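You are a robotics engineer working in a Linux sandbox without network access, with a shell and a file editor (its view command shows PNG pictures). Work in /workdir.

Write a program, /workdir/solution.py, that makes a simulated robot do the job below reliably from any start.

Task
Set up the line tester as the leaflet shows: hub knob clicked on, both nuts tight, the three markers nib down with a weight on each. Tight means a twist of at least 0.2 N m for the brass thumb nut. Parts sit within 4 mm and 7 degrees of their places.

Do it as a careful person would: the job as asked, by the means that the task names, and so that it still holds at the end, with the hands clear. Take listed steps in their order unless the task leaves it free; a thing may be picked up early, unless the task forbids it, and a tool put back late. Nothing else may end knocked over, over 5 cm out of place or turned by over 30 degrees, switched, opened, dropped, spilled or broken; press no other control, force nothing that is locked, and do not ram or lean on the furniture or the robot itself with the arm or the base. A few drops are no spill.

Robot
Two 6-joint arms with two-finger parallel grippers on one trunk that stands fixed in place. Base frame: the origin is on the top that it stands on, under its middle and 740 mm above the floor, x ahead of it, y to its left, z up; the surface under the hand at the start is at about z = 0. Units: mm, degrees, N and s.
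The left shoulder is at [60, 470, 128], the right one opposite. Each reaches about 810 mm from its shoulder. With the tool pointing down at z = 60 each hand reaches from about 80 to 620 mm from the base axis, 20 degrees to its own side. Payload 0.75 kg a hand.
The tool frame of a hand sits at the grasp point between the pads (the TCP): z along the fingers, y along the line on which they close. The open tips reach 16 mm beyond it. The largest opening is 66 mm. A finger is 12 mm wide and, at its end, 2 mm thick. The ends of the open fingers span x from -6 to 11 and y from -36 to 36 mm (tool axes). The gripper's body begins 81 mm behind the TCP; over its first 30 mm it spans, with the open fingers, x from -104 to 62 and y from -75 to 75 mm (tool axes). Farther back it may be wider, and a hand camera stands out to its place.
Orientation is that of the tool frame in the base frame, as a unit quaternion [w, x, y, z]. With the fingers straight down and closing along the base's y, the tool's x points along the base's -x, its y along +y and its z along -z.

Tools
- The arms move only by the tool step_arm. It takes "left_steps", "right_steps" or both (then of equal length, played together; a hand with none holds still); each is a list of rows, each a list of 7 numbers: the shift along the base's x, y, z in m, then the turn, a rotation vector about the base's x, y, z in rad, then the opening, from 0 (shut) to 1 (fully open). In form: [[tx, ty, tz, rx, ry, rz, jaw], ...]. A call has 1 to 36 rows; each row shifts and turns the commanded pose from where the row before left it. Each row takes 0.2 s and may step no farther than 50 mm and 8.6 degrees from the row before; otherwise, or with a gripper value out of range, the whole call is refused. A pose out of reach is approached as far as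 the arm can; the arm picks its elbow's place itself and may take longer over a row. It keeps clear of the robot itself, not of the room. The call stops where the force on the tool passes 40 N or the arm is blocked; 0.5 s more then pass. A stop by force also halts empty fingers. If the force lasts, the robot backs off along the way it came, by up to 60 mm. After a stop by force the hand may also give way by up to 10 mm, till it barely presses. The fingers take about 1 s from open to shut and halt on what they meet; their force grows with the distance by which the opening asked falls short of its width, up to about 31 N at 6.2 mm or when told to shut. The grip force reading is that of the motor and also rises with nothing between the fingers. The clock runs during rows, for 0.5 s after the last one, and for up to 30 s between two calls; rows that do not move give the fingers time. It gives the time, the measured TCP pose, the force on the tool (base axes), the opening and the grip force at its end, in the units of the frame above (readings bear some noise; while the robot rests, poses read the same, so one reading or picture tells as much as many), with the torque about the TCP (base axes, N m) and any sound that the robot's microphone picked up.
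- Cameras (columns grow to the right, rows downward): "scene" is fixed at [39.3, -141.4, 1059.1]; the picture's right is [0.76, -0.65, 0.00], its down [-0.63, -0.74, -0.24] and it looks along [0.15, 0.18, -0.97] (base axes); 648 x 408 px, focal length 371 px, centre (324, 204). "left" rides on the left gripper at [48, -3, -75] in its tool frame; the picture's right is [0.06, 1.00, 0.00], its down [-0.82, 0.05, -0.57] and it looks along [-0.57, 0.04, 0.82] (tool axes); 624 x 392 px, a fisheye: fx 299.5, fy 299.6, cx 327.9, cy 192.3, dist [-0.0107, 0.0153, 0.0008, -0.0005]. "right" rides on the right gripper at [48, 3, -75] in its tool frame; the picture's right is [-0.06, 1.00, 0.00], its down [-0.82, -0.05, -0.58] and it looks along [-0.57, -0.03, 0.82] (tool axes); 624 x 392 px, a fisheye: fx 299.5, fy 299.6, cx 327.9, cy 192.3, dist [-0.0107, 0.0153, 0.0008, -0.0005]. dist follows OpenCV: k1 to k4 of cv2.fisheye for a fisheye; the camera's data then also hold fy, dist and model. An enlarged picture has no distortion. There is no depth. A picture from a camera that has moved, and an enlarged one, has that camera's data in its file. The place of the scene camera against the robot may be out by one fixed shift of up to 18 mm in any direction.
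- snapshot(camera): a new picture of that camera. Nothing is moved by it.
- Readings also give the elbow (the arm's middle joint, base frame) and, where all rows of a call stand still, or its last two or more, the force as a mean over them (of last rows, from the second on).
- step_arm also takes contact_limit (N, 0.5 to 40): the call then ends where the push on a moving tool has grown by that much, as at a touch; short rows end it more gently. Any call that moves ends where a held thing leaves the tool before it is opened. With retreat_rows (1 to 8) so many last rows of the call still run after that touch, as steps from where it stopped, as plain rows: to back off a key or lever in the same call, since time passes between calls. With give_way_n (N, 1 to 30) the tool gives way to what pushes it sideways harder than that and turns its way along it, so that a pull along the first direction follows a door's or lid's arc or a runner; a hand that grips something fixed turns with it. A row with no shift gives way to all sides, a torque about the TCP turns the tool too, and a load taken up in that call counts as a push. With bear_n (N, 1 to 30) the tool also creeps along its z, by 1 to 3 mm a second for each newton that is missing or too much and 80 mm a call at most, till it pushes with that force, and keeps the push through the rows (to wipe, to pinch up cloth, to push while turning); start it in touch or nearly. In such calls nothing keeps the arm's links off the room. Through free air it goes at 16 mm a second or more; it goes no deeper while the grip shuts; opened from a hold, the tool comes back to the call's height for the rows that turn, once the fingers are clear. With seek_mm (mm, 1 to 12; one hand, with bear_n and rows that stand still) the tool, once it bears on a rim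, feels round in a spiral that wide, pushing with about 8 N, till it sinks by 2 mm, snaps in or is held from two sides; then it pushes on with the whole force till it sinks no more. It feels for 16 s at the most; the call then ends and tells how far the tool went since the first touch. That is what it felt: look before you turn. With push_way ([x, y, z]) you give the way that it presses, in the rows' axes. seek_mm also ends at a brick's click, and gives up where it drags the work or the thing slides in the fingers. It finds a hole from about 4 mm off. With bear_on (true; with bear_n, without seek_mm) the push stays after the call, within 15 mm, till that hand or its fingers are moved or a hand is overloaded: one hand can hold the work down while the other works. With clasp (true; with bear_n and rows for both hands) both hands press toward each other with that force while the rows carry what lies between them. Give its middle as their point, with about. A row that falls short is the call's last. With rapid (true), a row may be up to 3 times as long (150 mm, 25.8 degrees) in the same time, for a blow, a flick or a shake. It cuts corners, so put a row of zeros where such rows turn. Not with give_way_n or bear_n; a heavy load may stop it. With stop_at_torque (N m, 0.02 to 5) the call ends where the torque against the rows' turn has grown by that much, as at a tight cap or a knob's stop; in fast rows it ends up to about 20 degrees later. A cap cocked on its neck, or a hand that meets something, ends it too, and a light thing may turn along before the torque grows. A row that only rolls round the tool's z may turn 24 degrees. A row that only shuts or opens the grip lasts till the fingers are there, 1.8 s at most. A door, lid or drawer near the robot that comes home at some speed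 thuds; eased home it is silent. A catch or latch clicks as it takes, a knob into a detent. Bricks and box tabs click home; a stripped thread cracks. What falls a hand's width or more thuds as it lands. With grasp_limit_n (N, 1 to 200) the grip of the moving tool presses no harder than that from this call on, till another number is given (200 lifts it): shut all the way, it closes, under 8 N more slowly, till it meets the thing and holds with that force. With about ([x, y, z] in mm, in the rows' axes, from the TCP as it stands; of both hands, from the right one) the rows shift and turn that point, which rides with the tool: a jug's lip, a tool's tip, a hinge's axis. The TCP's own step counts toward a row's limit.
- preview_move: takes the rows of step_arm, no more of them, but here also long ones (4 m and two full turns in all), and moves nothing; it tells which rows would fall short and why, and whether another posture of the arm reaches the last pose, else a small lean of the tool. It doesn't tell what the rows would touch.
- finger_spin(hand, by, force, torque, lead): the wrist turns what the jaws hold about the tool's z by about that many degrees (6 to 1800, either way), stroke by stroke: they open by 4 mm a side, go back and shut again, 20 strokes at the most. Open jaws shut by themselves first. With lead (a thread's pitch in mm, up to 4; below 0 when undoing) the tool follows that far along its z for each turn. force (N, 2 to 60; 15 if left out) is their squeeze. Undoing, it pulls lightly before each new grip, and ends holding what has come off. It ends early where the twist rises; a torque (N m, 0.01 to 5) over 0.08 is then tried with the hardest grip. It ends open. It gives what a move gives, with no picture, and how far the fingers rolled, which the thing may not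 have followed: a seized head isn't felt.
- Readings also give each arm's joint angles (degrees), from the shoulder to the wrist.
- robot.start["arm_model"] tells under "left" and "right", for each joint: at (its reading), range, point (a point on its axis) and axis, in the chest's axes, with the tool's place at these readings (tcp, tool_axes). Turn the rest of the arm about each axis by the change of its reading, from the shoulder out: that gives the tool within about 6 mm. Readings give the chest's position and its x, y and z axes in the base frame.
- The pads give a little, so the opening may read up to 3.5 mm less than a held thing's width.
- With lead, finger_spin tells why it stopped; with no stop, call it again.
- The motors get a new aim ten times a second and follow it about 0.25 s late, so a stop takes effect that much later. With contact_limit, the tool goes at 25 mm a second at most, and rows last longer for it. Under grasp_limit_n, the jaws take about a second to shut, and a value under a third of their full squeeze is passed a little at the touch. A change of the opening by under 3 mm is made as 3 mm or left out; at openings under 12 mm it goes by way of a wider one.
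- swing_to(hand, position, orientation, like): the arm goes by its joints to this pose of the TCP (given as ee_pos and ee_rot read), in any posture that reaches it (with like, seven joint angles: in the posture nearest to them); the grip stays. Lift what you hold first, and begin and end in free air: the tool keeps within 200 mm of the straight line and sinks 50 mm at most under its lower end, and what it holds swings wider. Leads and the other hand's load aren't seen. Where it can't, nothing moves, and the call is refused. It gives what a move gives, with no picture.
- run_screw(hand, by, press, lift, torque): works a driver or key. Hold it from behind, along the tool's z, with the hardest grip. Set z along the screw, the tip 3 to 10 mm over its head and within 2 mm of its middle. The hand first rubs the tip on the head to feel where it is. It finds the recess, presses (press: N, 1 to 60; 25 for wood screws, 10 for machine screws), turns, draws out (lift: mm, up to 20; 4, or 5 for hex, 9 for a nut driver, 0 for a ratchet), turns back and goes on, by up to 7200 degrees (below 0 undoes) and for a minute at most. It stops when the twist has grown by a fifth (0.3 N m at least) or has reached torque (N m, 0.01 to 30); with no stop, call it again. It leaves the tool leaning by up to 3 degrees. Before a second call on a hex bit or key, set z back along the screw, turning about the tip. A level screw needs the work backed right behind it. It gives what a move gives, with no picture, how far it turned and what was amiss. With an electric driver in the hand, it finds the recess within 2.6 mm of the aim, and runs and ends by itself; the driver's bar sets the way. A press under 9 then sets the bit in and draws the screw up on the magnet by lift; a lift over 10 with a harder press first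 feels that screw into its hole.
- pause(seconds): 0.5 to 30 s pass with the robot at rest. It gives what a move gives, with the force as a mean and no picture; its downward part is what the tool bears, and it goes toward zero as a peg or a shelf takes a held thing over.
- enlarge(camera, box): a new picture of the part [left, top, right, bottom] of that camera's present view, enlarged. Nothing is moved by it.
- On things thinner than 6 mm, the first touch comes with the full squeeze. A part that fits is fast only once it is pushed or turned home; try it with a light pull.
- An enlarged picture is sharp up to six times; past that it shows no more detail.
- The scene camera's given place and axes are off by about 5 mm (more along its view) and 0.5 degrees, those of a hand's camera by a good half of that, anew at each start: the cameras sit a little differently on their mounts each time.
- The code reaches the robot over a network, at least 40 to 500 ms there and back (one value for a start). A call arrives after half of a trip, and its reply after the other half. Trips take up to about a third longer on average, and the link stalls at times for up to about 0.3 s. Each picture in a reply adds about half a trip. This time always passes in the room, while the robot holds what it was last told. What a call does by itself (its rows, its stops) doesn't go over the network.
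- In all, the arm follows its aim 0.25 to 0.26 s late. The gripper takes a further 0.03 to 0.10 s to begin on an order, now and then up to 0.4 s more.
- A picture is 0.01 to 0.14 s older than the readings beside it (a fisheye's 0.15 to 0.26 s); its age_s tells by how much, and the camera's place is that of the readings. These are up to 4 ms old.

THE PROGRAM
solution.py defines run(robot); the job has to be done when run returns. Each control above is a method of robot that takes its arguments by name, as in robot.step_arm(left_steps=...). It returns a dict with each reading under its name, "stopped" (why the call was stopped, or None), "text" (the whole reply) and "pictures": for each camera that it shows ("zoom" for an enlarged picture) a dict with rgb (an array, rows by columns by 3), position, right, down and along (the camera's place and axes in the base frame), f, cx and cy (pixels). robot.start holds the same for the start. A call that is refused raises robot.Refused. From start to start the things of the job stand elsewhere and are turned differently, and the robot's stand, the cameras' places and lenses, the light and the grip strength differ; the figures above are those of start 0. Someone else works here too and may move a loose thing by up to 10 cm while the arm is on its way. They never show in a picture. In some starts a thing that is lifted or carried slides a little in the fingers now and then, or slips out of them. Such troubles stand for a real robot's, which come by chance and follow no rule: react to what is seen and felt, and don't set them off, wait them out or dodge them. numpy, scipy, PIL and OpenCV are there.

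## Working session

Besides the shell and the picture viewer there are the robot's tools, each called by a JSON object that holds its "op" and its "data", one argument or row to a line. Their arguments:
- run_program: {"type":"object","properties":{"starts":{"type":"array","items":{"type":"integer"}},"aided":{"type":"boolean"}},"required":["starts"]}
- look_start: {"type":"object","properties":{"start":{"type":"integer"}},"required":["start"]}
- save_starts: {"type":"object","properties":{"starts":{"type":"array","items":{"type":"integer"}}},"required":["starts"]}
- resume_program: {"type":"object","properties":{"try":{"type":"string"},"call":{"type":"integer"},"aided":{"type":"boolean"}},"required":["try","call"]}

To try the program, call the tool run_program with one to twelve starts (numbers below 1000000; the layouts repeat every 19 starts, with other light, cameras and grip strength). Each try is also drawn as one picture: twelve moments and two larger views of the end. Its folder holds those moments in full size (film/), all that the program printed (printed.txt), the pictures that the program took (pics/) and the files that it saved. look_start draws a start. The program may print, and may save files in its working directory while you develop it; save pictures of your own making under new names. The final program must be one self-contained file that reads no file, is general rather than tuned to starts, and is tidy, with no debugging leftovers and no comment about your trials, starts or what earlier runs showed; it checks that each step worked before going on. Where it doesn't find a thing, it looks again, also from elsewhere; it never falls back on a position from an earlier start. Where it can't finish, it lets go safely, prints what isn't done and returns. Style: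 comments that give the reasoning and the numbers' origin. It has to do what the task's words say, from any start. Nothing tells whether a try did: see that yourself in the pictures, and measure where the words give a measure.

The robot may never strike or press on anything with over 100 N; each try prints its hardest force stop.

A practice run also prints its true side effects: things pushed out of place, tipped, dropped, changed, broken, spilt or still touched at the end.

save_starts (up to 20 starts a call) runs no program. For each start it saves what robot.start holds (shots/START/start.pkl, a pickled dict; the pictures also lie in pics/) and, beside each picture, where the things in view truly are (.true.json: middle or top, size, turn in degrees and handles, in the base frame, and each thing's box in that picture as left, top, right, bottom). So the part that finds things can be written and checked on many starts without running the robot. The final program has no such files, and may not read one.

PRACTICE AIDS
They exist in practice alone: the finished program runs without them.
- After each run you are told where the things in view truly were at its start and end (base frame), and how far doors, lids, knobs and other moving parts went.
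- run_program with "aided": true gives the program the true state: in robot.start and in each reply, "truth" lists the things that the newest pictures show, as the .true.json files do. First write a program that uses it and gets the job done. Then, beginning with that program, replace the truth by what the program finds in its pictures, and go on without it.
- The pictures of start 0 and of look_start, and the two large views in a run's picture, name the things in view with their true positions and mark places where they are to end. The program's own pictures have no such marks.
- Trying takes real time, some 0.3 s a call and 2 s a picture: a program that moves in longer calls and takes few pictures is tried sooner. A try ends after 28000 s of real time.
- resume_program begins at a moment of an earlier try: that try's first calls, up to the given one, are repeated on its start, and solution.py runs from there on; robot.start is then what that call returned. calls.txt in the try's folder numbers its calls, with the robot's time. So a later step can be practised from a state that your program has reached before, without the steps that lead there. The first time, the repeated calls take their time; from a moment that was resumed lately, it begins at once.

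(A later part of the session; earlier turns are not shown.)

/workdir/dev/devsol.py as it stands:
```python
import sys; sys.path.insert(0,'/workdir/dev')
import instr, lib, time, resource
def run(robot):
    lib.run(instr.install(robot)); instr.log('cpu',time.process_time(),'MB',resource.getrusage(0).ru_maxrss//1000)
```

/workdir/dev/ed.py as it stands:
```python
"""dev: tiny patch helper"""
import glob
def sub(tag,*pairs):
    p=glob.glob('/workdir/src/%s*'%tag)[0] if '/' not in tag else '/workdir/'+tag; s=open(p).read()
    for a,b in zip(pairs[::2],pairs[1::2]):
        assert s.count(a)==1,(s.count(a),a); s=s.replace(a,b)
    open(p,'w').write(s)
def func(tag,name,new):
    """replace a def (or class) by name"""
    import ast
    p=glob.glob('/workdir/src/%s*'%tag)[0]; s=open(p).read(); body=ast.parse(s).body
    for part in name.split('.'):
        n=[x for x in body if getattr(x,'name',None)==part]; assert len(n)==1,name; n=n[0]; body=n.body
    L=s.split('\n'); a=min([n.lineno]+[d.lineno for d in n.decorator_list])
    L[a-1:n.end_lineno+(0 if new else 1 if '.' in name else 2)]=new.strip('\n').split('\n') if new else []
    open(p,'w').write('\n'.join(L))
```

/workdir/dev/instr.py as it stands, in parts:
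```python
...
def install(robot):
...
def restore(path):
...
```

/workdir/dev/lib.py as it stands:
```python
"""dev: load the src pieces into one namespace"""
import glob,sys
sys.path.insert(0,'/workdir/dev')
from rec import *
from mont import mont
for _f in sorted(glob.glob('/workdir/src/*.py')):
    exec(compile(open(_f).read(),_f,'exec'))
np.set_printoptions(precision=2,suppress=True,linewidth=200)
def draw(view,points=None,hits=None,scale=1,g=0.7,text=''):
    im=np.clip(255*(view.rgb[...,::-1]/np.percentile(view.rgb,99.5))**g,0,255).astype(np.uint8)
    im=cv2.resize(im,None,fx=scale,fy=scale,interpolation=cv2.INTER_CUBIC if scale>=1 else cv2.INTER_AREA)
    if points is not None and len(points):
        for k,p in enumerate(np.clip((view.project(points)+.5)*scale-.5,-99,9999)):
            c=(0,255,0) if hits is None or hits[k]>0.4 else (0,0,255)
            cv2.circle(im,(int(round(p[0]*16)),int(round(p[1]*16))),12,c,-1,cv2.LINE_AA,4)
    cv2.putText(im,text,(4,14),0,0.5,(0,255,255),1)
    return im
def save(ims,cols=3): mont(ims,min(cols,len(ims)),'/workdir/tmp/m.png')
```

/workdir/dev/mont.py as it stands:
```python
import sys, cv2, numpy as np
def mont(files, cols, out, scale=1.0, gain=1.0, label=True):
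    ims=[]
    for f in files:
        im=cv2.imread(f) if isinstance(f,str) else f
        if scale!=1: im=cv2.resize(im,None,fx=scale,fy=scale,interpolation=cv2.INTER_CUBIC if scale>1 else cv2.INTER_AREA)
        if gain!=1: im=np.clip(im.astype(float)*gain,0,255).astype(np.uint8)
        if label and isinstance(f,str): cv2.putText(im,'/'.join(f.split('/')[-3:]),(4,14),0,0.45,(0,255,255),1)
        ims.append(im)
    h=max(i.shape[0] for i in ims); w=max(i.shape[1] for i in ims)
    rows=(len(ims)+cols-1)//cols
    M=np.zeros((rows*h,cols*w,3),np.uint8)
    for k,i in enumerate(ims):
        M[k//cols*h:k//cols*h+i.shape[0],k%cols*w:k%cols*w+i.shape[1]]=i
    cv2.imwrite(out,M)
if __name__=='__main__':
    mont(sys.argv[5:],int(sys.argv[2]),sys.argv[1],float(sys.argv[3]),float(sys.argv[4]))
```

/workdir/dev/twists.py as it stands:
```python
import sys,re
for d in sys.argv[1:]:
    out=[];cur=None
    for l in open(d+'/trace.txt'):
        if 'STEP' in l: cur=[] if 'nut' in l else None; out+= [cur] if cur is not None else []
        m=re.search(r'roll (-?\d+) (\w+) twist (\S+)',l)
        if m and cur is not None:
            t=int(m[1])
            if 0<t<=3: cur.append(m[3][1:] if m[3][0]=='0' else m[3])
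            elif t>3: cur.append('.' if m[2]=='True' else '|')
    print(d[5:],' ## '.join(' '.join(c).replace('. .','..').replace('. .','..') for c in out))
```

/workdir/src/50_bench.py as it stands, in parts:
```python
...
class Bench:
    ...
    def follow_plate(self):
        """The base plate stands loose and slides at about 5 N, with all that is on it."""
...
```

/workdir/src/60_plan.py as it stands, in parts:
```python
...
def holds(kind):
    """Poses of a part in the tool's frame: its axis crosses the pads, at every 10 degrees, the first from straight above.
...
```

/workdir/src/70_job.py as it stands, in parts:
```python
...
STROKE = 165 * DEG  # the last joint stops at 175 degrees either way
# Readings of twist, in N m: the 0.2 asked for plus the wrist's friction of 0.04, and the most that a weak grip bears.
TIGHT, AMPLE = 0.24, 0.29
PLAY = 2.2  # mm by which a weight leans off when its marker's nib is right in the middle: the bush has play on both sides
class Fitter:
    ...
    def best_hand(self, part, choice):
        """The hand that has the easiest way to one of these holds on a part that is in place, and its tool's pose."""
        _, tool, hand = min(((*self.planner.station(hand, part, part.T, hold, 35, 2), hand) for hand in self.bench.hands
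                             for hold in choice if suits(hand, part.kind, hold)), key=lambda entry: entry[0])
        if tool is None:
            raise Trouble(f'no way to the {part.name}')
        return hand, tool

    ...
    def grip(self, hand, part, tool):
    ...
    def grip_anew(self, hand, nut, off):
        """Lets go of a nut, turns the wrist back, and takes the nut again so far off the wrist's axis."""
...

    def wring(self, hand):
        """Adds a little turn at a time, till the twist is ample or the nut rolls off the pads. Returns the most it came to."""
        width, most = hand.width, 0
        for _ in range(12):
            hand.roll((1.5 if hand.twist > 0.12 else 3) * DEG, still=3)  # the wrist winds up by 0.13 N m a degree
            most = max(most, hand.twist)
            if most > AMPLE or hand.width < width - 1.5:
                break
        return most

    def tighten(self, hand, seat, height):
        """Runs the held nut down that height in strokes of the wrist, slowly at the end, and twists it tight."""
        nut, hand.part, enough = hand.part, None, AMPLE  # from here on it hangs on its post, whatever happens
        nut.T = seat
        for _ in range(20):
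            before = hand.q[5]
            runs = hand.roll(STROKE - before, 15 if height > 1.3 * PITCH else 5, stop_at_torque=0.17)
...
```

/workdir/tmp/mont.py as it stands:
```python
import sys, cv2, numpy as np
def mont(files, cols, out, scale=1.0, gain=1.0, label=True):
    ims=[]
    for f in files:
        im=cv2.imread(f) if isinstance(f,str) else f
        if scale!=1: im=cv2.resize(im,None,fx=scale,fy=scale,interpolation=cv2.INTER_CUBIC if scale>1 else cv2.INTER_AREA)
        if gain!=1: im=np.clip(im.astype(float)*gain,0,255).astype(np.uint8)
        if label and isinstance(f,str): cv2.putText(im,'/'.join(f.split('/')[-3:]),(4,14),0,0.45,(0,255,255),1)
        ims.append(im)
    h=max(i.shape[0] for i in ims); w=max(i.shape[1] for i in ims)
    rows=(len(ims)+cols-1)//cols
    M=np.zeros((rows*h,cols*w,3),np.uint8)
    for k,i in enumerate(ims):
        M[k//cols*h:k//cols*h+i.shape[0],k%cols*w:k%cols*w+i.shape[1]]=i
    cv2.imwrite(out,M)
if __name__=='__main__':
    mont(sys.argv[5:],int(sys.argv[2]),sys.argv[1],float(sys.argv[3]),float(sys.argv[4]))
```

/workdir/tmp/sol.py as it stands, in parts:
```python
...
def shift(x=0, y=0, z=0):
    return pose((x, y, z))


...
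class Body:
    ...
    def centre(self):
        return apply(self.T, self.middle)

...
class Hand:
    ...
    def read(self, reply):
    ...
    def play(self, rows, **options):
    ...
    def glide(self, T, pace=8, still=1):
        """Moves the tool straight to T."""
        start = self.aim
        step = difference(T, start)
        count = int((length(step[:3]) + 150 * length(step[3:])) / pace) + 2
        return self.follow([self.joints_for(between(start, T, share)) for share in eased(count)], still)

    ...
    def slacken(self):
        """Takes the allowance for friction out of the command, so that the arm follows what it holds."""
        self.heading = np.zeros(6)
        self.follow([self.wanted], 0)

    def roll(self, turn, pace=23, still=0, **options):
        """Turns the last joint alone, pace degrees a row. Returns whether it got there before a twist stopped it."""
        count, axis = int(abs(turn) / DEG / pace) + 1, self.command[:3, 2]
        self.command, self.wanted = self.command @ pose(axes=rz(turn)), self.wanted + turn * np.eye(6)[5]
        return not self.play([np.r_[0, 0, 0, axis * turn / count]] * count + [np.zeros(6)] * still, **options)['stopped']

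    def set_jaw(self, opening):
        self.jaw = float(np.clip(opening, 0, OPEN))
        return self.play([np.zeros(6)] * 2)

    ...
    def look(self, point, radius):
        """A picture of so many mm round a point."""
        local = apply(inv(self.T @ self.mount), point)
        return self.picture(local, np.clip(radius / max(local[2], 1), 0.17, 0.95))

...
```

{"op": "run_program", "data": {
  "starts": [26,30,33,37],
  "aided": true
}}

```text
start 26: the program ran to its end; ended at 2949 s after 1150 calls; force stops 0; side effects: none; picture: runs/023_start26/film.png
truly, at the start (base frame, mm): 
truly, at the end (base frame, mm): bearing ring middle [356.0, 71.0, 25.0], turned -135.0 degrees; black turntable middle [356.0, 70.0, 44.0], turned 54.0 degrees; round test card middle [356.0, 71.0, 38.0], turned -103.0 degrees; spacer sleeve middle [356.0, -44.0, 50.0], turned -103.0 degrees; spacer sleeve middle [356.0, 184.0, 50.0], turned 87.0 degrees; yellow bridge middle [355.0, 70.0, 85.0], turned -90.0 degrees; guide bush middle [356.0, 105.0, 93.0], turned 11.0 degrees; black sample marker middle [355.0, 145.0, 108.0], turned -119.0 degrees; steel weight middle [357.0, 18.0, 173.0], turned 79.0 degrees; guide bush middle [356.0, 16.0, 93.0], turned 149.0 degrees; blue sample marker middle [356.0, 105.0, 108.0], turned 46.0 degrees; steel weight middle [354.0, 147.0, 173.0], turned 11.0 degrees; guide bush middle [355.0, 145.0, 93.0], turned -163.0 degrees; red sample marker middle [356.0, 16.0, 108.0], turned 32.0 degrees; steel weight middle [357.0, 106.0, 173.0], turned -91.0 degrees; red hub knob middle [356.0, 70.0, 51.0], turned -112.0 degrees
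Trouble: the card is not where it was.
Trouble: the bush is not where it was.
The line tester is set up.

start 30: the program ran to its end; ended at 2174 s after 915 calls; force stops 0; side effects: none; picture: runs/023_start30/film.png
truly, at the start (base frame, mm): bearing ring middle [276.0, -249.0, 13.0], turned 41.0 degrees; black turntable middle [401.0, 240.0, 24.0], turned -90.0 degrees; round test card middle [409.0, -300.0, 40.0], turned -90.0 degrees; spacer sleeve middle [496.0, 6.0, 38.0], turned -54.0 degrees; spacer sleeve middle [281.0, -202.0, 38.0], turned -76.0 degrees; yellow bridge middle [209.0, -30.0, 25.0], turned -90.0 degrees; guide bush middle [404.0, -201.0, 23.0], turned -92.0 degrees; black sample marker middle [268.0, 245.0, 82.0], turned -90.0 degrees; steel weight middle [213.0, 272.0, 20.0], turned -143.0 degrees; guide bush middle [222.0, -347.0, 23.0], turned -24.0 degrees; blue sample marker middle [268.0, 186.0, 82.0], turned -90.0 degrees; steel weight middle [269.0, 377.0, 12.0], turned -175.0 degrees; guide bush middle [333.0, -202.0, 23.0], turned 24.0 degrees; red sample marker middle [268.0, 305.0, 82.0], turned -90.0 degrees; steel weight middle [336.0, 373.0, 12.0], turned -176.0 degrees; red hub knob middle [374.0, -390.0, 21.0], turned -7.0 degrees
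truly, at the end (base frame, mm): bearing ring middle [356.0, -30.0, 25.0], turned -168.0 degrees; black turntable middle [356.0, -30.0, 44.0], turned 90.0 degrees; round test card middle [357.0, -31.0, 38.0], turned -18.0 degrees; spacer sleeve middle [357.0, 83.0, 50.0], turned -101.0 degrees; spacer sleeve middle [355.0, -144.0, 50.0], turned -25.0 degrees; yellow bridge middle [355.0, -31.0, 85.0], turned -91.0 degrees; guide bush middle [354.0, -86.0, 93.0], turned -136.0 degrees; black sample marker middle [356.0, 44.0, 108.0], turned -1.0 degrees; steel weight middle [357.0, 2.0, 173.0], turned 99.0 degrees; guide bush middle [356.0, 44.0, 93.0], turned -165.0 degrees; blue sample marker middle [356.0, 2.0, 108.0], turned 46.0 degrees; steel weight middle [356.0, 46.0, 173.0], turned -4.0 degrees; guide bush middle [356.0, 3.0, 93.0], turned 6.0 degrees; red sample marker middle [354.0, -86.0, 108.0], turned 0.0 degrees; steel weight middle [353.0, -86.0, 173.0], turned 136.0 degrees; red hub knob middle [356.0, -30.0, 51.0], turned 41.0 degrees
Trouble: the right arm stopped: stopped in row 6 (right hand): the held thing left the tool; the commanded pose is now the measured one.
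The line tester is set up.

start 33: the program ran to its end; ended at 1632 s after 770 calls; force stops 0; side effects: none; picture: runs/023_start33/film.png
truly, at the start (base frame, mm): bearing ring middle [390.0, -406.0, 13.0], turned 100.0 degrees; black turntable middle [419.0, 279.0, 24.0], turned 176.0 degrees; round test card middle [409.0, -300.0, 40.0], turned -90.0 degrees; spacer sleeve middle [484.0, -23.0, 38.0], turned 5.0 degrees; spacer sleeve middle [279.0, -333.0, 38.0], turned -142.0 degrees; yellow bridge middle [209.0, -30.0, 25.0], turned -90.0 degrees; guide bush middle [400.0, -198.0, 23.0], turned -154.0 degrees; black sample marker middle [268.0, 245.0, 82.0], turned -90.0 degrees; steel weight middle [227.0, 343.0, 20.0], turned 156.0 degrees; guide bush middle [183.0, -241.0, 23.0], turned -30.0 degrees; blue sample marker middle [268.0, 186.0, 82.0], turned -90.0 degrees; steel weight middle [211.0, 245.0, 20.0], turned -90.0 degrees; guide bush middle [330.0, -360.0, 23.0], turned -171.0 degrees; red sample marker middle [268.0, 305.0, 82.0], turned -90.0 degrees; steel weight middle [284.0, 133.0, 20.0], turned 166.0 degrees; red hub knob middle [233.0, -313.0, 21.0], turned 127.0 degrees
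truly, at the end (base frame, mm): black turntable middle [357.0, -28.0, 44.0], turned -4.0 degrees; round test card middle [357.0, -28.0, 38.0], turned -129.0 degrees; spacer sleeve middle [359.0, -141.0, 50.0], turned 125.0 degrees; spacer sleeve middle [354.0, 86.0, 50.0], turned 44.0 degrees; yellow bridge middle [357.0, -29.0, 85.0], turned -89.0 degrees; guide bush middle [357.0, 6.0, 93.0], turned 58.0 degrees; black sample marker middle [356.0, 46.0, 108.0], turned 46.0 degrees; steel weight middle [357.0, 47.0, 173.0], turned -69.0 degrees; guide bush middle [357.0, -83.0, 93.0], turned -30.0 degrees; blue sample marker middle [357.0, 7.0, 108.0], turned 106.0 degrees; steel weight middle [355.0, -83.0, 173.0], turned 167.0 degrees; guide bush middle [356.0, 46.0, 93.0], turned 85.0 degrees; red sample marker middle [357.0, -83.0, 108.0], turned 1.0 degrees; steel weight middle [358.0, 8.0, 173.0], turned -178.0 degrees; red hub knob middle [357.0, -28.0, 51.0], turned 124.0 degrees; brass thumb nut middle [359.0, -142.0, 98.0], turned -92.0 degrees
The line tester is set up.

start 37: the program ran to its end; ended at 1563 s after 768 calls; force stops 0; side effects: none; picture: runs/023_start37/film.png
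truly, at the start (base frame, mm): bearing ring middle [306.0, -302.0, 13.0], turned -72.0 degrees; black turntable middle [401.0, 340.0, 24.0], turned -90.0 degrees; round test card middle [409.0, -200.0, 40.0], turned -90.0 degrees; spacer sleeve middle [492.0, 137.0, 38.0], turned 6.0 degrees; spacer sleeve middle [407.0, -305.0, 38.0], turned 79.0 degrees; yellow bridge middle [209.0, 70.0, 25.0], turned -90.0 degrees; guide bush middle [248.0, -222.0, 23.0], turned -106.0 degrees; black sample marker middle [268.0, 345.0, 82.0], turned -90.0 degrees; steel weight middle [256.0, 239.0, 20.0], turned 65.0 degrees; guide bush middle [202.0, -114.0, 23.0], turned -141.0 degrees; blue sample marker middle [268.0, 286.0, 82.0], turned -90.0 degrees; steel weight middle [489.0, 211.0, 20.0], turned 68.0 degrees; guide bush middle [345.0, -104.0, 23.0], turned 10.0 degrees; red sample marker middle [268.0, 405.0, 82.0], turned -90.0 degrees; steel weight middle [208.0, 311.0, 20.0], turned 98.0 degrees; red hub knob middle [194.0, -323.0, 16.0], turned -11.0 degrees
truly, at the end (base frame, mm): bearing ring middle [358.0, 70.0, 25.0], turned -175.0 degrees; black turntable middle [358.0, 70.0, 44.0], turned -74.0 degrees; round test card middle [359.0, 70.0, 38.0], turned -88.0 degrees; spacer sleeve middle [358.0, -44.0, 50.0], turned -12.0 degrees; spacer sleeve middle [357.0, 184.0, 50.0], turned -175.0 degrees; yellow bridge middle [358.0, 71.0, 85.0], turned -90.0 degrees; guide bush middle [357.0, 145.0, 93.0], turned 105.0 degrees; black sample marker middle [358.0, 146.0, 108.0], turned -87.0 degrees; steel weight middle [359.0, 12.0, 173.0], turned -130.0 degrees; guide bush middle [359.0, 15.0, 93.0], turned 70.0 degrees; blue sample marker middle [357.0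, 104.0, 108.0], turned 77.0 degrees; steel weight middle [356.0, 103.0, 173.0], turned -127.0 degrees; guide bush middle [357.0, 105.0, 93.0], turned -51.0 degrees; red sample marker middle [359.0, 15.0, 108.0], turned 77.0 degrees; steel weight middle [358.0, 146.0, 173.0], turned -52.0 degrees; red hub knob middle [358.0, 70.0, 51.0], turned 107.0 degrees
The line tester is set up.
```

```bash
cd /workdir; cat > dev/sum.sh <<'EOF'
#!/bin/bash
for r in /workdir/runs/$1*; do echo == ${r##*/}; grep -E "TROUBLE|STRAIGHT|REVIEW|heard" $r/trace.txt | grep -v "heard: snap" | head -14| cut -c1-130; grep LEAN $r/trace.txt | tail -3 | awk '{printf "%s %s %s  ",$5,$6,$7}'; grep PARTS $r/trace.txt | grep -o "missing \['.*" | tr '\n' ' '; echo; done; /workdir/dev/py /workdir/dev/twists.py runs/$1*
EOF
chmod +x dev/sum.sh; dev/sum.sh 023; grep -E "STEP|leg|PARTS|inspect" runs/023_start26/trace.txt | cut -c1-140 | head -40
```

```text
== 023_start26
 185  418  TROUBLE the card is not where it was
 705 2268  TROUBLE the bush is not where it was
1044 3013  REVIEW [True, False, True]
1059 3101    STRAIGHTEN [-3.9 0.1 0.0] went [7.0 2.6 3.6]
1093 3176  REVIEW [False, True, False]
1102 3216    STRAIGHTEN [-1.1 -2.4 0.0] went [2.0 4.0 2.3]
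1117 3288    STRAIGHTEN [2.7 0.8 0.0] went [-4.8 -1.0 2.1]
1149 3355  REVIEW [True, True, True]
[1.8 0.7 1.0]  [1.1 1.5 0.5]  [-1.1 1.8 1.1]  
== 023_start30
 135  257  TROUBLE the right arm stopped: stopped in row 6 (right hand): the held thing left the tool; the commanded pose is now t
 913 2475  REVIEW [True, True, True]
[1.6 -1.9 0.1]  [-1.6 0.5 0.9]  [-0.0 1.7 -0.3]  
== 023_start33
 769 2191  REVIEW [True, True, True]
[0.9 1.5 0.7]  [-2.7 0.1 0.1]  [0.4 1.4 1.4]  
== 023_start37
 767 2145  REVIEW [True, True, True]
[-1.6 -1.6 -0.0]  [0.5 -2.6 0.8]  [0.9 0.6 0.3]  
023_start26 ....... | .23 .17 .16 .10 .05 .17 .14 .21 .24 .31 ## ....... | .36
023_start30 ....... | .27 .32 ## ....... | .31
023_start33 ....... | .24 .25 .20 .17 .17 .12 .01 .05 .17 .18 .29 ## ....... | .21 .21 .19 .15 .10 .11 .09 .19 .19 .30
023_start37 ....... | .28 .24 .29 .27 .20 .25 .21 .19 .16 .14 .11 .12 | .35 ## ....... | .12 .05 .14 .13 .18 .26 .28 .32
  91  167   inspect weig [-135,406,12] t91 e40
 102  202  PARTS brid [-150,0,27] t0 e201; card [50,-270,40] t0 e127; turn [30,362,23] t0 e117; bush [-34,-166,23] t0 e101; mark [-91,335,82
 102  202  STEP 1 bearing ring
 102  209   leg bearing ring cost 19.8 right alpha 0 tool tilt 0 via [-240.0 24.0 0.0] t0
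 123  286   leg bearing ring cost 9.0 left alpha 0 tool tilt 0 seat
 154  352  STEP 2 turntable
 154  353   leg turntable cost 6.3 left alpha 0 tool tilt 0 seat
 179  406  STEP 3 card
 268  534   inspect card [47,-276,24] t2 e2
 277  569   inspect weig [-135,405,12] t91 e44
 289  603  PARTS brid [-150,0,27] t0 e236; card [47,-278,46] t16 e124; bush [-34,-166,23] t0 e101; bush [38,-373,23] t0 e87; nut [-75,-316,1
 289  603  STEP 3 card
 324  725  STEP 4 hub knob
 324  726   leg hub knob cost 7.1 right alpha 20 tool tilt 20 seat
 362  872  STEP 5 sleeve
 362  875   leg sleeve cost 5.7 right alpha 10 tool tilt 10 seat
 386  943  STEP 6 sleeve
 386  944   leg sleeve cost 5.6 left alpha 10 tool tilt 10 seat
 418 1024  STEP 7 bridge
 418 1024   leg bridge cost 5.7 left alpha 0 tool tilt 0 seat
 444 1078  STEP 8 nut
 444 1080   leg nut cost 8.4 right alpha 0 tool tilt 0 seat
 536 1558  STEP 9 nut
 536 1560   leg nut cost 8.2 left alpha 0 tool tilt 0 seat
 625 1941  STEP 10 bush
 625 1944   leg bush cost 8.5 right alpha 30 tool tilt 30 seat
 654 2062  STEP 11 bush
 654 2065   leg bush cost 7.3 right alpha 10 tool tilt 10 seat
 682 2161  STEP 12 bush
 682 2191   leg bush cost 19.8 right alpha 140 tool tilt 40 via [-74.1 -201.9 23.5] t90
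 700 2252   leg bush cost 9.6 left alpha 60 tool tilt 30 seat
 786 2387   inspect bush [-156,-202,24] t89 e80
 796 2413   inspect weig [-136,405,12] t91 e33
 808 2446  PARTS mark [-91,215,82] t1 e64; mark [-91,335,82] t1 e55; mark [-91,275,82] t1 e54; weig [-144,240,19] t0 e51; weig [-55,237,19] 
 808 2446  STEP 12 bush
 808 2449   leg bush cost 9.9 left alpha 60 tool tilt 30 seat
 838 2525  STEP 13 blue marker
 838 2525   leg blue marker cost 5.6 left alpha 10 tool tilt 9 seat
 865 2582  STEP 14 red marker
 865 2583   leg red marker cost 6.0 left alpha 20 tool tilt 19 seat
```

```bash
cd /workdir; for r in runs/019_* runs/020_start{21,23,32,36} runs/023_*; do grep -E "roll 3[0-9][0-9] True" $r/trace.txt | awk '{printf "%s ",$7}' | sed 's/0\././g'; echo; done; grep -E "CHECKPOINT [789]$" runs/023_start33/trace.txt
cat > solution.py <<'EOF'
import sys; sys.path.insert(0,'/workdir/dev')
import instr
from lib import *
def run(robot):
    rb=instr.install(robot); job=instr.restore('/workdir/runs/023_start33/ck_9.pkl'); F=job.fitter
    for h in job.bench.hands: h.read(robot.start)
    def turned(): return [(t['centre'],[v for k,v in t.items() if 'turn' in k or 'yaw' in k]) for t in instr.G['truth'] if 'nut' in t['name']]
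    for st in job.steps[7:9]:
        nut=st.part; h,tool=F.best_hand(nut,holds(NUT)); F.grip(h,nut,tool); h.part=None; h.slacken(); h.look(nut.centre,40); print(turned()); s=''
        for k in range(16):
            h.roll(-0.7*DEG,still=3); h.look(nut.centre,40); s+=' %.2f%s'%(h.twist,turned()[0][1])
        print(s); h.set_jaw(36); h.glide(shift(z=50)@h.aim)
EOF
```

```text
.05 .06 .05 .04 .05 .05 .04 .06 .06 .06 .05 .03 
.03 .05 .10 .03 .07 .06 .02 -.02 .00 .05 -.01 -.01 
.02 .04 .03 .06 .03 .06 .05 .08 .06 .08 .08 .08 
.02 .04 .04 -.01 .02 .01 .04 .06 .03 .06 -.01 .04 
.01 .02 .02 .00 .05 .02 .00 -.01 -.02 .02 .02 .02 
.07 .02 .04 .04 .06 .05 .04 -.01 -.01 .04 .04 -.02 
.04 .05 .04 -.00 .07 .01 .03 .03 .02 .06 .02 .07 
.05 .04 .07 .01 .05 .06 .06 .07 .06 .01 .03 .04 
.02 .05 .04 .02 .04 .03 .05 .11 .05 .03 .02 .08 
.06 .06 .04 .06 .02 .04 .06 .06 .05 .03 .06 .03 
.02 .05 .04 .02 .02 .04 .06 .08 .06 .08 .05 .09 
.05 .05 -.00 .03 .04 .07 .02 .02 .10 .01 .03 -.02 
 319  782  CHECKPOINT 7
 411 1179  CHECKPOINT 8
 504 1592  CHECKPOINT 9
```

```bash
cd /workdir; cat >> solution.py <<'EOF'
    for n in (1,3,6,12):
        v=[]
        for k in range(25): h.play([np.zeros(6)]*n); v.append(h.twist)
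        w=[]
        for k in range(20): h.roll(1.5*DEG,still=n); w.append(h.twist)
        print(n,'still %.3f %.3f'%(np.mean(v),np.std(v)),'roll %.3f %.3f'%(np.mean(w),np.std(w)))
EOF
```

```text
(no output)
```

{"op": "resume_program", "data": {
  "try": "023_start33",
  "call": 504,
  "aided": true
}}

```text
start 33: the program crashed; ended at 1076 s after 14 calls; force stops 0; side effects: lt nut0 is still touched; picture: runs/024_start33/film.png
truly, at the start (base frame, mm): bearing ring middle [390.0, -406.0, 13.0], turned 100.0 degrees; black turntable middle [419.0, 279.0, 24.0], turned 176.0 degrees; round test card middle [409.0, -300.0, 40.0], turned -90.0 degrees; spacer sleeve middle [484.0, -23.0, 38.0], turned 5.0 degrees; spacer sleeve middle [279.0, -333.0, 38.0], turned -142.0 degrees; yellow bridge middle [209.0, -30.0, 25.0], turned -90.0 degrees; guide bush middle [400.0, -198.0, 23.0], turned -154.0 degrees; black sample marker middle [268.0, 245.0, 82.0], turned -90.0 degrees; steel weight middle [227.0, 343.0, 20.0], turned 156.0 degrees; guide bush middle [183.0, -241.0, 23.0], turned -30.0 degrees; blue sample marker middle [268.0, 186.0, 82.0], turned -90.0 degrees; steel weight middle [211.0, 245.0, 20.0], turned -90.0 degrees; guide bush middle [330.0, -360.0, 23.0], turned -171.0 degrees; red sample marker middle [268.0, 305.0, 82.0], turned -90.0 degrees; steel weight middle [284.0, 133.0, 20.0], turned 166.0 degrees; red hub knob middle [233.0, -313.0, 21.0], turned 127.0 degrees
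truly, at the end (base frame, mm): black turntable middle [357.0, -28.0, 44.0], turned -4.0 degrees; round test card middle [357.0, -28.0, 38.0], turned -129.0 degrees; spacer sleeve middle [359.0, -141.0, 50.0], turned 125.0 degrees; spacer sleeve middle [354.0, 86.0, 50.0], turned 44.0 degrees; yellow bridge middle [357.0, -29.0, 85.0], turned -89.0 degrees; guide bush middle [400.0, -198.0, 23.0], turned -154.0 degrees; black sample marker middle [268.0, 245.0, 82.0], turned -90.0 degrees; steel weight middle [227.0, 343.0, 20.0], turned 156.0 degrees; guide bush middle [183.0, -241.0, 23.0], turned -30.0 degrees; blue sample marker middle [268.0, 186.0, 82.0], turned -90.0 degrees; steel weight middle [211.0, 245.0, 20.0], turned -90.0 degrees; guide bush middle [330.0, -360.0, 23.0], turned -171.0 degrees; red sample marker middle [268.0, 305.0, 82.0], turned -90.0 degrees; steel weight middle [284.0, 133.0, 20.0], turned 166.0 degrees; red hub knob middle [357.0, -28.0, 51.0], turned 124.0 degrees; brass thumb nut middle [359.0, -142.0, 98.0], turned -92.0 degrees
[]
Traceback (most recent call last):
  File "solution.py", line 11, in run
    h.roll(-0.7*DEG,still=3); h.look(nut.centre,40); s+=' %.2f%s'%(h.twist,turned()[0][1])
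                                                                           ~~~~~~~~^^^
IndexError: list index out of range
```

```bash
cd /workdir; sed -i "s/h.look(nut.centre,40); s+=' %.2f%s'%(h.twist,turned()\[0\]\[1\])/s+=' %.2f'%h.twist/" solution.py; grep -c "turned()\[0\]" solution.py
```

```text
0
```

{"op": "resume_program", "data": {
  "try": "023_start33",
  "call": 504,
  "aided": true
}}

```text
start 33: the program ran to its end; ended at 1473 s after 236 calls; force stops 0; side effects: none; picture: runs/025_start33/film.png
truly, at the start (base frame, mm): bearing ring middle [390.0, -406.0, 13.0], turned 100.0 degrees; black turntable middle [419.0, 279.0, 24.0], turned 176.0 degrees; round test card middle [409.0, -300.0, 40.0], turned -90.0 degrees; spacer sleeve middle [484.0, -23.0, 38.0], turned 5.0 degrees; spacer sleeve middle [279.0, -333.0, 38.0], turned -142.0 degrees; yellow bridge middle [209.0, -30.0, 25.0], turned -90.0 degrees; guide bush middle [400.0, -198.0, 23.0], turned -154.0 degrees; black sample marker middle [268.0, 245.0, 82.0], turned -90.0 degrees; steel weight middle [227.0, 343.0, 20.0], turned 156.0 degrees; guide bush middle [183.0, -241.0, 23.0], turned -30.0 degrees; blue sample marker middle [268.0, 186.0, 82.0], turned -90.0 degrees; steel weight middle [211.0, 245.0, 20.0], turned -90.0 degrees; guide bush middle [330.0, -360.0, 23.0], turned -171.0 degrees; red sample marker middle [268.0, 305.0, 82.0], turned -90.0 degrees; steel weight middle [284.0, 133.0, 20.0], turned 166.0 degrees; red hub knob middle [233.0, -313.0, 21.0], turned 127.0 degrees
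truly, at the end (base frame, mm): black turntable middle [357.0, -28.0, 44.0], turned -4.0 degrees; round test card middle [357.0, -28.0, 38.0], turned -129.0 degrees; spacer sleeve middle [359.0, -141.0, 50.0], turned 125.0 degrees; spacer sleeve middle [354.0, 86.0, 50.0], turned 44.0 degrees; yellow bridge middle [357.0, -29.0, 85.0], turned -89.0 degrees; guide bush middle [400.0, -198.0, 23.0], turned -154.0 degrees; guide bush middle [183.0, -241.0, 23.0], turned -30.0 degrees; steel weight middle [211.0, 245.0, 20.0], turned -90.0 degrees; guide bush middle [330.0, -360.0, 23.0], turned -171.0 degrees; red sample marker middle [268.0, 305.0, 82.0], turned -90.0 degrees; steel weight middle [284.0, 133.0, 20.0], turned 166.0 degrees; red hub knob middle [357.0, -28.0, 51.0], turned 124.0 degrees; brass thumb nut middle [359.0, -142.0, 98.0], turned -82.0 degrees; brass thumb nut middle [355.0, 86.0, 98.0], turned -36.0 degrees; tester parts board middle [339.0, -30.0, 32.0], turned -90.0 degrees; tester base middle [357.0, -28.0, 59.0], turned -89.0 degrees
[([359.0, -142.0, 98.0], [-92.0]), ([355.0, 86.0, 98.0], [-42.0])]
 -0.07 -0.18 -0.24 -0.25 -0.26 -0.22 -0.20 -0.18 -0.20 -0.16 -0.18 -0.17 -0.13 -0.16 -0.11 -0.15
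[([359.0, -142.0, 98.0], [-82.0]), ([355.0, 86.0, 98.0], [-42.0])]
 -0.01 -0.11 -0.15 -0.17 -0.20 -0.20 -0.20 -0.15 -0.17 -0.18 -0.17 -0.15 -0.16 -0.16 -0.12 -0.13
1 still 0.013 0.020 roll 0.013 0.020
3 still 0.015 0.018 roll 0.021 0.020
6 still 0.021 0.017 roll 0.014 0.016
12 still 0.018 0.025 roll 0.014 0.026
```

```bash
cd /workdir; cat > solution.py <<'EOF'
import sys; sys.path.insert(0,'/workdir/dev')
import instr
from lib import *
def run(robot):
    rb=instr.install(robot); job=instr.restore('/workdir/runs/023_start33/ck_9.pkl'); F=job.fitter; out=open('o.txt','w')
    for h in job.bench.hands: h.read(robot.start)
    def turned(h,nut):
        r=rb.snapshot(camera=h.side)
        return [[v for k,v in t.items() if 'turn' in k or 'yaw' in k] for t in r['truth'] if 'nut' in t['name'] and abs(t['centre'][1]-nut.centre[1])<20]
    def tw(h):
        v=[h.twist]
        for k in range(3): h.play([np.zeros(6)]); v.append(h.twist)
        return np.mean(v)
    for st in job.steps[7:9]:
        nut=st.part; h,tool=F.best_hand(nut,holds(NUT)); F.grip(h,nut,tool); h.part=None
        for step,n in ((-1.5,10),(1.5,36),(-1,9),(1.5,16)):
            h.set_jaw(46); a=turned(h,nut); F.grip_anew(h,nut,PAD[0]); s=w=''
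            for k in range(n):
                h.roll(step*DEG,still=2); s+=' %d'%round(100*tw(h)); w+=' %d'%round(10*(h.width-24))
            print(h.side,a,step,s,'\n   w',w,file=out,flush=True)
        h.set_jaw(46); print(turned(h,nut),file=out,flush=True); h.glide(shift(z=50)@h.aim); job.bench.follow_plate()
EOF
```

```text
(no output)
```

{"op": "resume_program", "data": {
  "try": "023_start33",
  "call": 504,
  "aided": true
}}

```text
start 33: the program ran to its end; ended at 1720 s after 661 calls; force stops 0; side effects: none; picture: runs/026_start33/film.png
truly, at the start (base frame, mm): bearing ring middle [390.0, -406.0, 13.0], turned 100.0 degrees; black turntable middle [419.0, 279.0, 24.0], turned 176.0 degrees; round test card middle [409.0, -300.0, 40.0], turned -90.0 degrees; spacer sleeve middle [484.0, -23.0, 38.0], turned 5.0 degrees; spacer sleeve middle [279.0, -333.0, 38.0], turned -142.0 degrees; yellow bridge middle [209.0, -30.0, 25.0], turned -90.0 degrees; guide bush middle [400.0, -198.0, 23.0], turned -154.0 degrees; black sample marker middle [268.0, 245.0, 82.0], turned -90.0 degrees; steel weight middle [227.0, 343.0, 20.0], turned 156.0 degrees; guide bush middle [183.0, -241.0, 23.0], turned -30.0 degrees; blue sample marker middle [268.0, 186.0, 82.0], turned -90.0 degrees; steel weight middle [211.0, 245.0, 20.0], turned -90.0 degrees; guide bush middle [330.0, -360.0, 23.0], turned -171.0 degrees; red sample marker middle [268.0, 305.0, 82.0], turned -90.0 degrees; steel weight middle [284.0, 133.0, 20.0], turned 166.0 degrees; red hub knob middle [233.0, -313.0, 21.0], turned 127.0 degrees
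truly, at the end (base frame, mm): black turntable middle [356.0, -28.0, 44.0], turned -4.0 degrees; round test card middle [356.0, -28.0, 38.0], turned -129.0 degrees; spacer sleeve middle [358.0, -141.0, 50.0], turned 125.0 degrees; spacer sleeve middle [353.0, 86.0, 50.0], turned 44.0 degrees; yellow bridge middle [356.0, -29.0, 85.0], turned -89.0 degrees; guide bush middle [399.0, -198.0, 23.0], turned -154.0 degrees; guide bush middle [182.0, -241.0, 23.0], turned -30.0 degrees; blue sample marker middle [268.0, 186.0, 82.0], turned -90.0 degrees; steel weight middle [210.0, 245.0, 20.0], turned -90.0 degrees; guide bush middle [329.0, -360.0, 23.0], turned -171.0 degrees; red sample marker middle [267.0, 305.0, 82.0], turned -90.0 degrees; steel weight middle [283.0, 133.0, 20.0], turned 166.0 degrees; red hub knob middle [356.0, -28.0, 51.0], turned 124.0 degrees; brass thumb nut middle [357.0, -142.0, 98.0], turned -95.0 degrees; brass thumb nut middle [354.0, 86.0, 98.0], turned -48.0 degrees; tester parts board middle [338.0, -30.0, 32.0], turned -90.0 degrees
```

```bash
cd /workdir; cat runs/026*/o.txt; grep -E "plate|jaw 0|TEXT" runs/026*/trace.txt | cut -c10-80 | tr '\n' ';'
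```

```text
right [[-92.0]] -1.5  -18 -14 -15 -12 -9 2 -8 -8 -4 -5 
   w  11 11 7 7 7 3 3 3 3 3
right [[-91.0]] 1.5  21 21 18 17 12 10 3 4 8 11 16 22 26 30 32 36 37 31 31 30 28 21 25 23 20 14 18 10 7 7 5 3 14 15 21 27 
   w  11 11 11 7 7 7 3 3 3 3 3 3 3 3 3 3 3 7 7 7 7 11 11 11 11 11 11 7 7 3 3 3 3 3 3 3
right [[-96.0]] -1  -12 -13 -11 -7 -9 -4 -3 -7 -11 
   w  7 7 7 7 7 3 3 3 3
right [[-96.0]] 1.5  22 26 23 24 21 19 13 13 13 -1 -8 0 13 19 24 26 
   w  7 11 11 11 11 11 11 7 7 3 3 3 3 3 3 3
[[-96.0]]
left [[-42.0]] -1.5  -16 -13 -12 -10 -8 -2 -1 -2 4 6 
   w  11 11 7 7 7 3 3 3 3 3
left [[-41.0]] 1.5  19 16 15 15 11 8 7 7 15 21 24 27 26 33 32 32 31 34 26 31 28 27 27 22 22 18 19 16 12 2 8 15 18 20 24 24 
   w  11 11 7 7 7 3 3 3 3 3 3 3 3 3 3 3 3 7 7 7 11 11 11 11 11 11 7 7 7 3 3 3 3 3 3 3
left [[-47.0]] -1  -13 -12 -13 -10 -10 -8 -1 -8 -9 
   w  7 7 7 7 7 3 3 3 3
left [[-47.0]] 1.5  19 25 23 22 22 17 16 10 11 9 6 7 10 20 24 23 
   w  11 11 11 11 11 11 7 7 7 3 3 3 3 3 3 3
[[-48.0]]
       jaw 0 24.3 30.1;       jaw 0 25.1 30.0;       jaw 0 25.1 29.8;       jaw 0 24.7 29.9;       jaw 0 24.7 30.1;     plate 0.96/292 [-2.6 1.3 0.8] ;       jaw 0 24.3 30.1;       jaw 0 25.1 30.5;       jaw 0 25.1 29.6;       jaw 0 24.7 29.2;       jaw 0 25.1 29.9;     plate 0.96/193 [-3.4 1.8 0.9] MOVED;
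```

```bash
cd /workdir
dev/py - <<'EOF'
import re,glob,numpy as np
for d in ('019_start25','019_start20','023_start30','023_start26','020_start23'):
    cur=None
    for l in open('runs/%s/trace.txt'%d):
        if 'STEP' in l:
            if cur: print(d,' '.join(cur))
            cur=[] if 'nut' in l else None
        if cur is not None:
            if m:=re.search(r'measure .* nut rig\[(\S+) (\S+) (\S+)\]',l):
                if float(m[3])>90: cur.append('%.1f,%.1f'%(float(m[1]),float(m[2])-np.sign(float(m[2]))*114))
            if m:=re.search(r'plate \S+ (\[.*\])',l): cur.append('P'+m[1])
            if 'roll 2 ' in l or 'roll 3 ' in l: cur[-1]+='w' if cur[-1][-1]!='w' else ''
EOF
```

```text
019_start25 P[0.1 -0.2 -0.1] -0.1,0.7 -1.0,0.1 -0.8,-0.1 -2.5,-0.6 -2.6,-0.7 -2.6,-0.6 -2.7,-0.5 -3.3,-1.2w -2.9,-0.8 P[-1.3 -1.3 -0.7]
019_start25 P[-1.4 -1.3 -0.7] 0.1,-2.3 -2.1,-1.4 -2.3,-1.5 -4.5,-0.5 -4.8,-0.7 -5.0,-0.4 -6.0,-0.3 -5.9,-0.4w -6.1,-0.5 P[-4.7 1.2 0.8]
019_start20 P[0.2 -0.0 -0.3] -0.4,0.2 -0.5,-0.2 -0.9,-0.3 -0.8,-0.4 -0.8,0.1 -0.9,-0.3 -1.8,-0.4 -1.8,-0.5w -1.4,-0.3 P[-0.5 -0.5 -0.5]
019_start20 P[-1.1 -1.3 -0.4] -0.1,-0.8 -0.4,-0.5 -1.3,-0.3 -1.9,0.0 -2.1,-0.2 -4.2,1.0 -5.4,1.5 -5.3,1.6w -5.1,1.7 P[-3.4 1.7 0.8]
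023_start30 P[-0.1 0.1 -0.0] 0.1,0.0 -1.3,-0.8 -1.7,-0.9 -1.9,-1.1 -2.6,-1.2 -2.7,-1.3 -4.0,-1.8 -3.6,-1.4w -3.4,-1.3 P[-2.1 -1.6 -1.0]
023_start30 P[-2.0 -1.5 -1.1] 0.1,-1.0 -0.4,-1.0 -1.1,-0.6 -1.0,-0.7 -1.5,-0.7 -1.3,-0.5 -1.5,-0.6 -1.7,-0.5w -1.3,-0.9 P[-2.7 -0.8 -0.8]
023_start26 P[0.1 -0.1 0.0] -0.2,0.8 -1.9,-0.1 -2.2,0.0 -2.5,-0.1 -2.4,-0.4 -2.7,-0.1 -2.8,-0.4 -3.0,-0.4w -2.2,-0.5 P[-1.4 -1.1 -0.6]
023_start26 P[-1.2 -1.2 -0.8] 0.1,-1.4 -1.1,-1.4 -1.9,-1.2 -2.0,-0.9 -2.7,-1.0 -2.9,-1.0 -3.5,-0.5 -3.2,-0.7w -3.7,-0.1 P[-3.0 0.2 0.0]
020_start23 P[0.1 -0.2 0.0] -0.3,0.0 -0.7,-0.1 -1.4,-0.5 -1.4,-0.3 -1.7,-0.4 -2.4,-0.7 -2.4,-0.8 -2.2,-0.6w -2.0,-0.5 P[-1.0 -0.8 -0.4]
020_start23 P[-1.0 -0.6 -0.5] 0.3,-1.0 -0.4,-0.7 -0.5,-0.6 -0.5,-0.6 -0.6,-0.6 -0.6,-0.8 -1.1,-0.3 -1.1,-0.3w -1.1,-0.4 P[-1.6 -0.3 -0.1]
```

```bash
cd /workdir; cat > tmp/e.py <<'EOF'
from ed import *
func('70','Fitter.wring','''
    def wring(self, hand):
        """Turns on by single degrees till the twist is ample or the pads have done their best. Returns the most it came to.

        The nut has twelve flats, and slipping pads bear most as they ride up from one: once in 30
        degrees, plus the 15 that the nut gives. A reading scatters by 0.02 N m, so five are averaged.
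        """
        twists, most = collections.deque(maxlen=5), 0
        for _ in range(45):
            hand.roll(DEG)
            twists.append(hand.twist)
            most = max(most, sum(twists) / 5)
            if most > AMPLE:
                break
        return most
''')
sub('70','''# Readings of twist, in N m: the 0.2 asked for plus the wrist's friction of 0.04, and the most that a weak grip bears.
TIGHT, AMPLE = 0.24, 0.29''','''# Readings of twist, in N m: the 0.2 asked for plus the wrist's friction, and that with a third to spare.
TIGHT, AMPLE = 0.235, 0.3''')
EOF
dev/py tmp/e.py; cp dev/devsol.py solution.py
cat > dev/twists.py <<'EOF'
import sys,re,numpy as np
for d in sys.argv[1:]:
    s='';w=[];on=False
    def flush():
        global s,w
        if len(w)>4: s+=' w%d:%.3f '%(len(w),np.convolve(w,np.ones(5)/5,'valid').max())
        w=[]
    for l in open(d+'/trace.txt'):
        if 'STEP' in l: flush(); on='nut' in l; s+=' # '*on
        m=re.search(r'roll (-?\d+) (\w+) twist (\S+)',l)
        if on and (g:=re.search(r'jaw 0 \S+ (\S+)',l)): grip=g[1]
        if m and on:
            t=int(m[1])
            if 0<t<=3: w.append(float(m[3]))
            elif t>3: flush(); s+='.' if m[2]=='True' else '|'
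    flush(); print(d[5:],s,'grip',globals().get('grip'))
EOF
```

```text
(no output)
```

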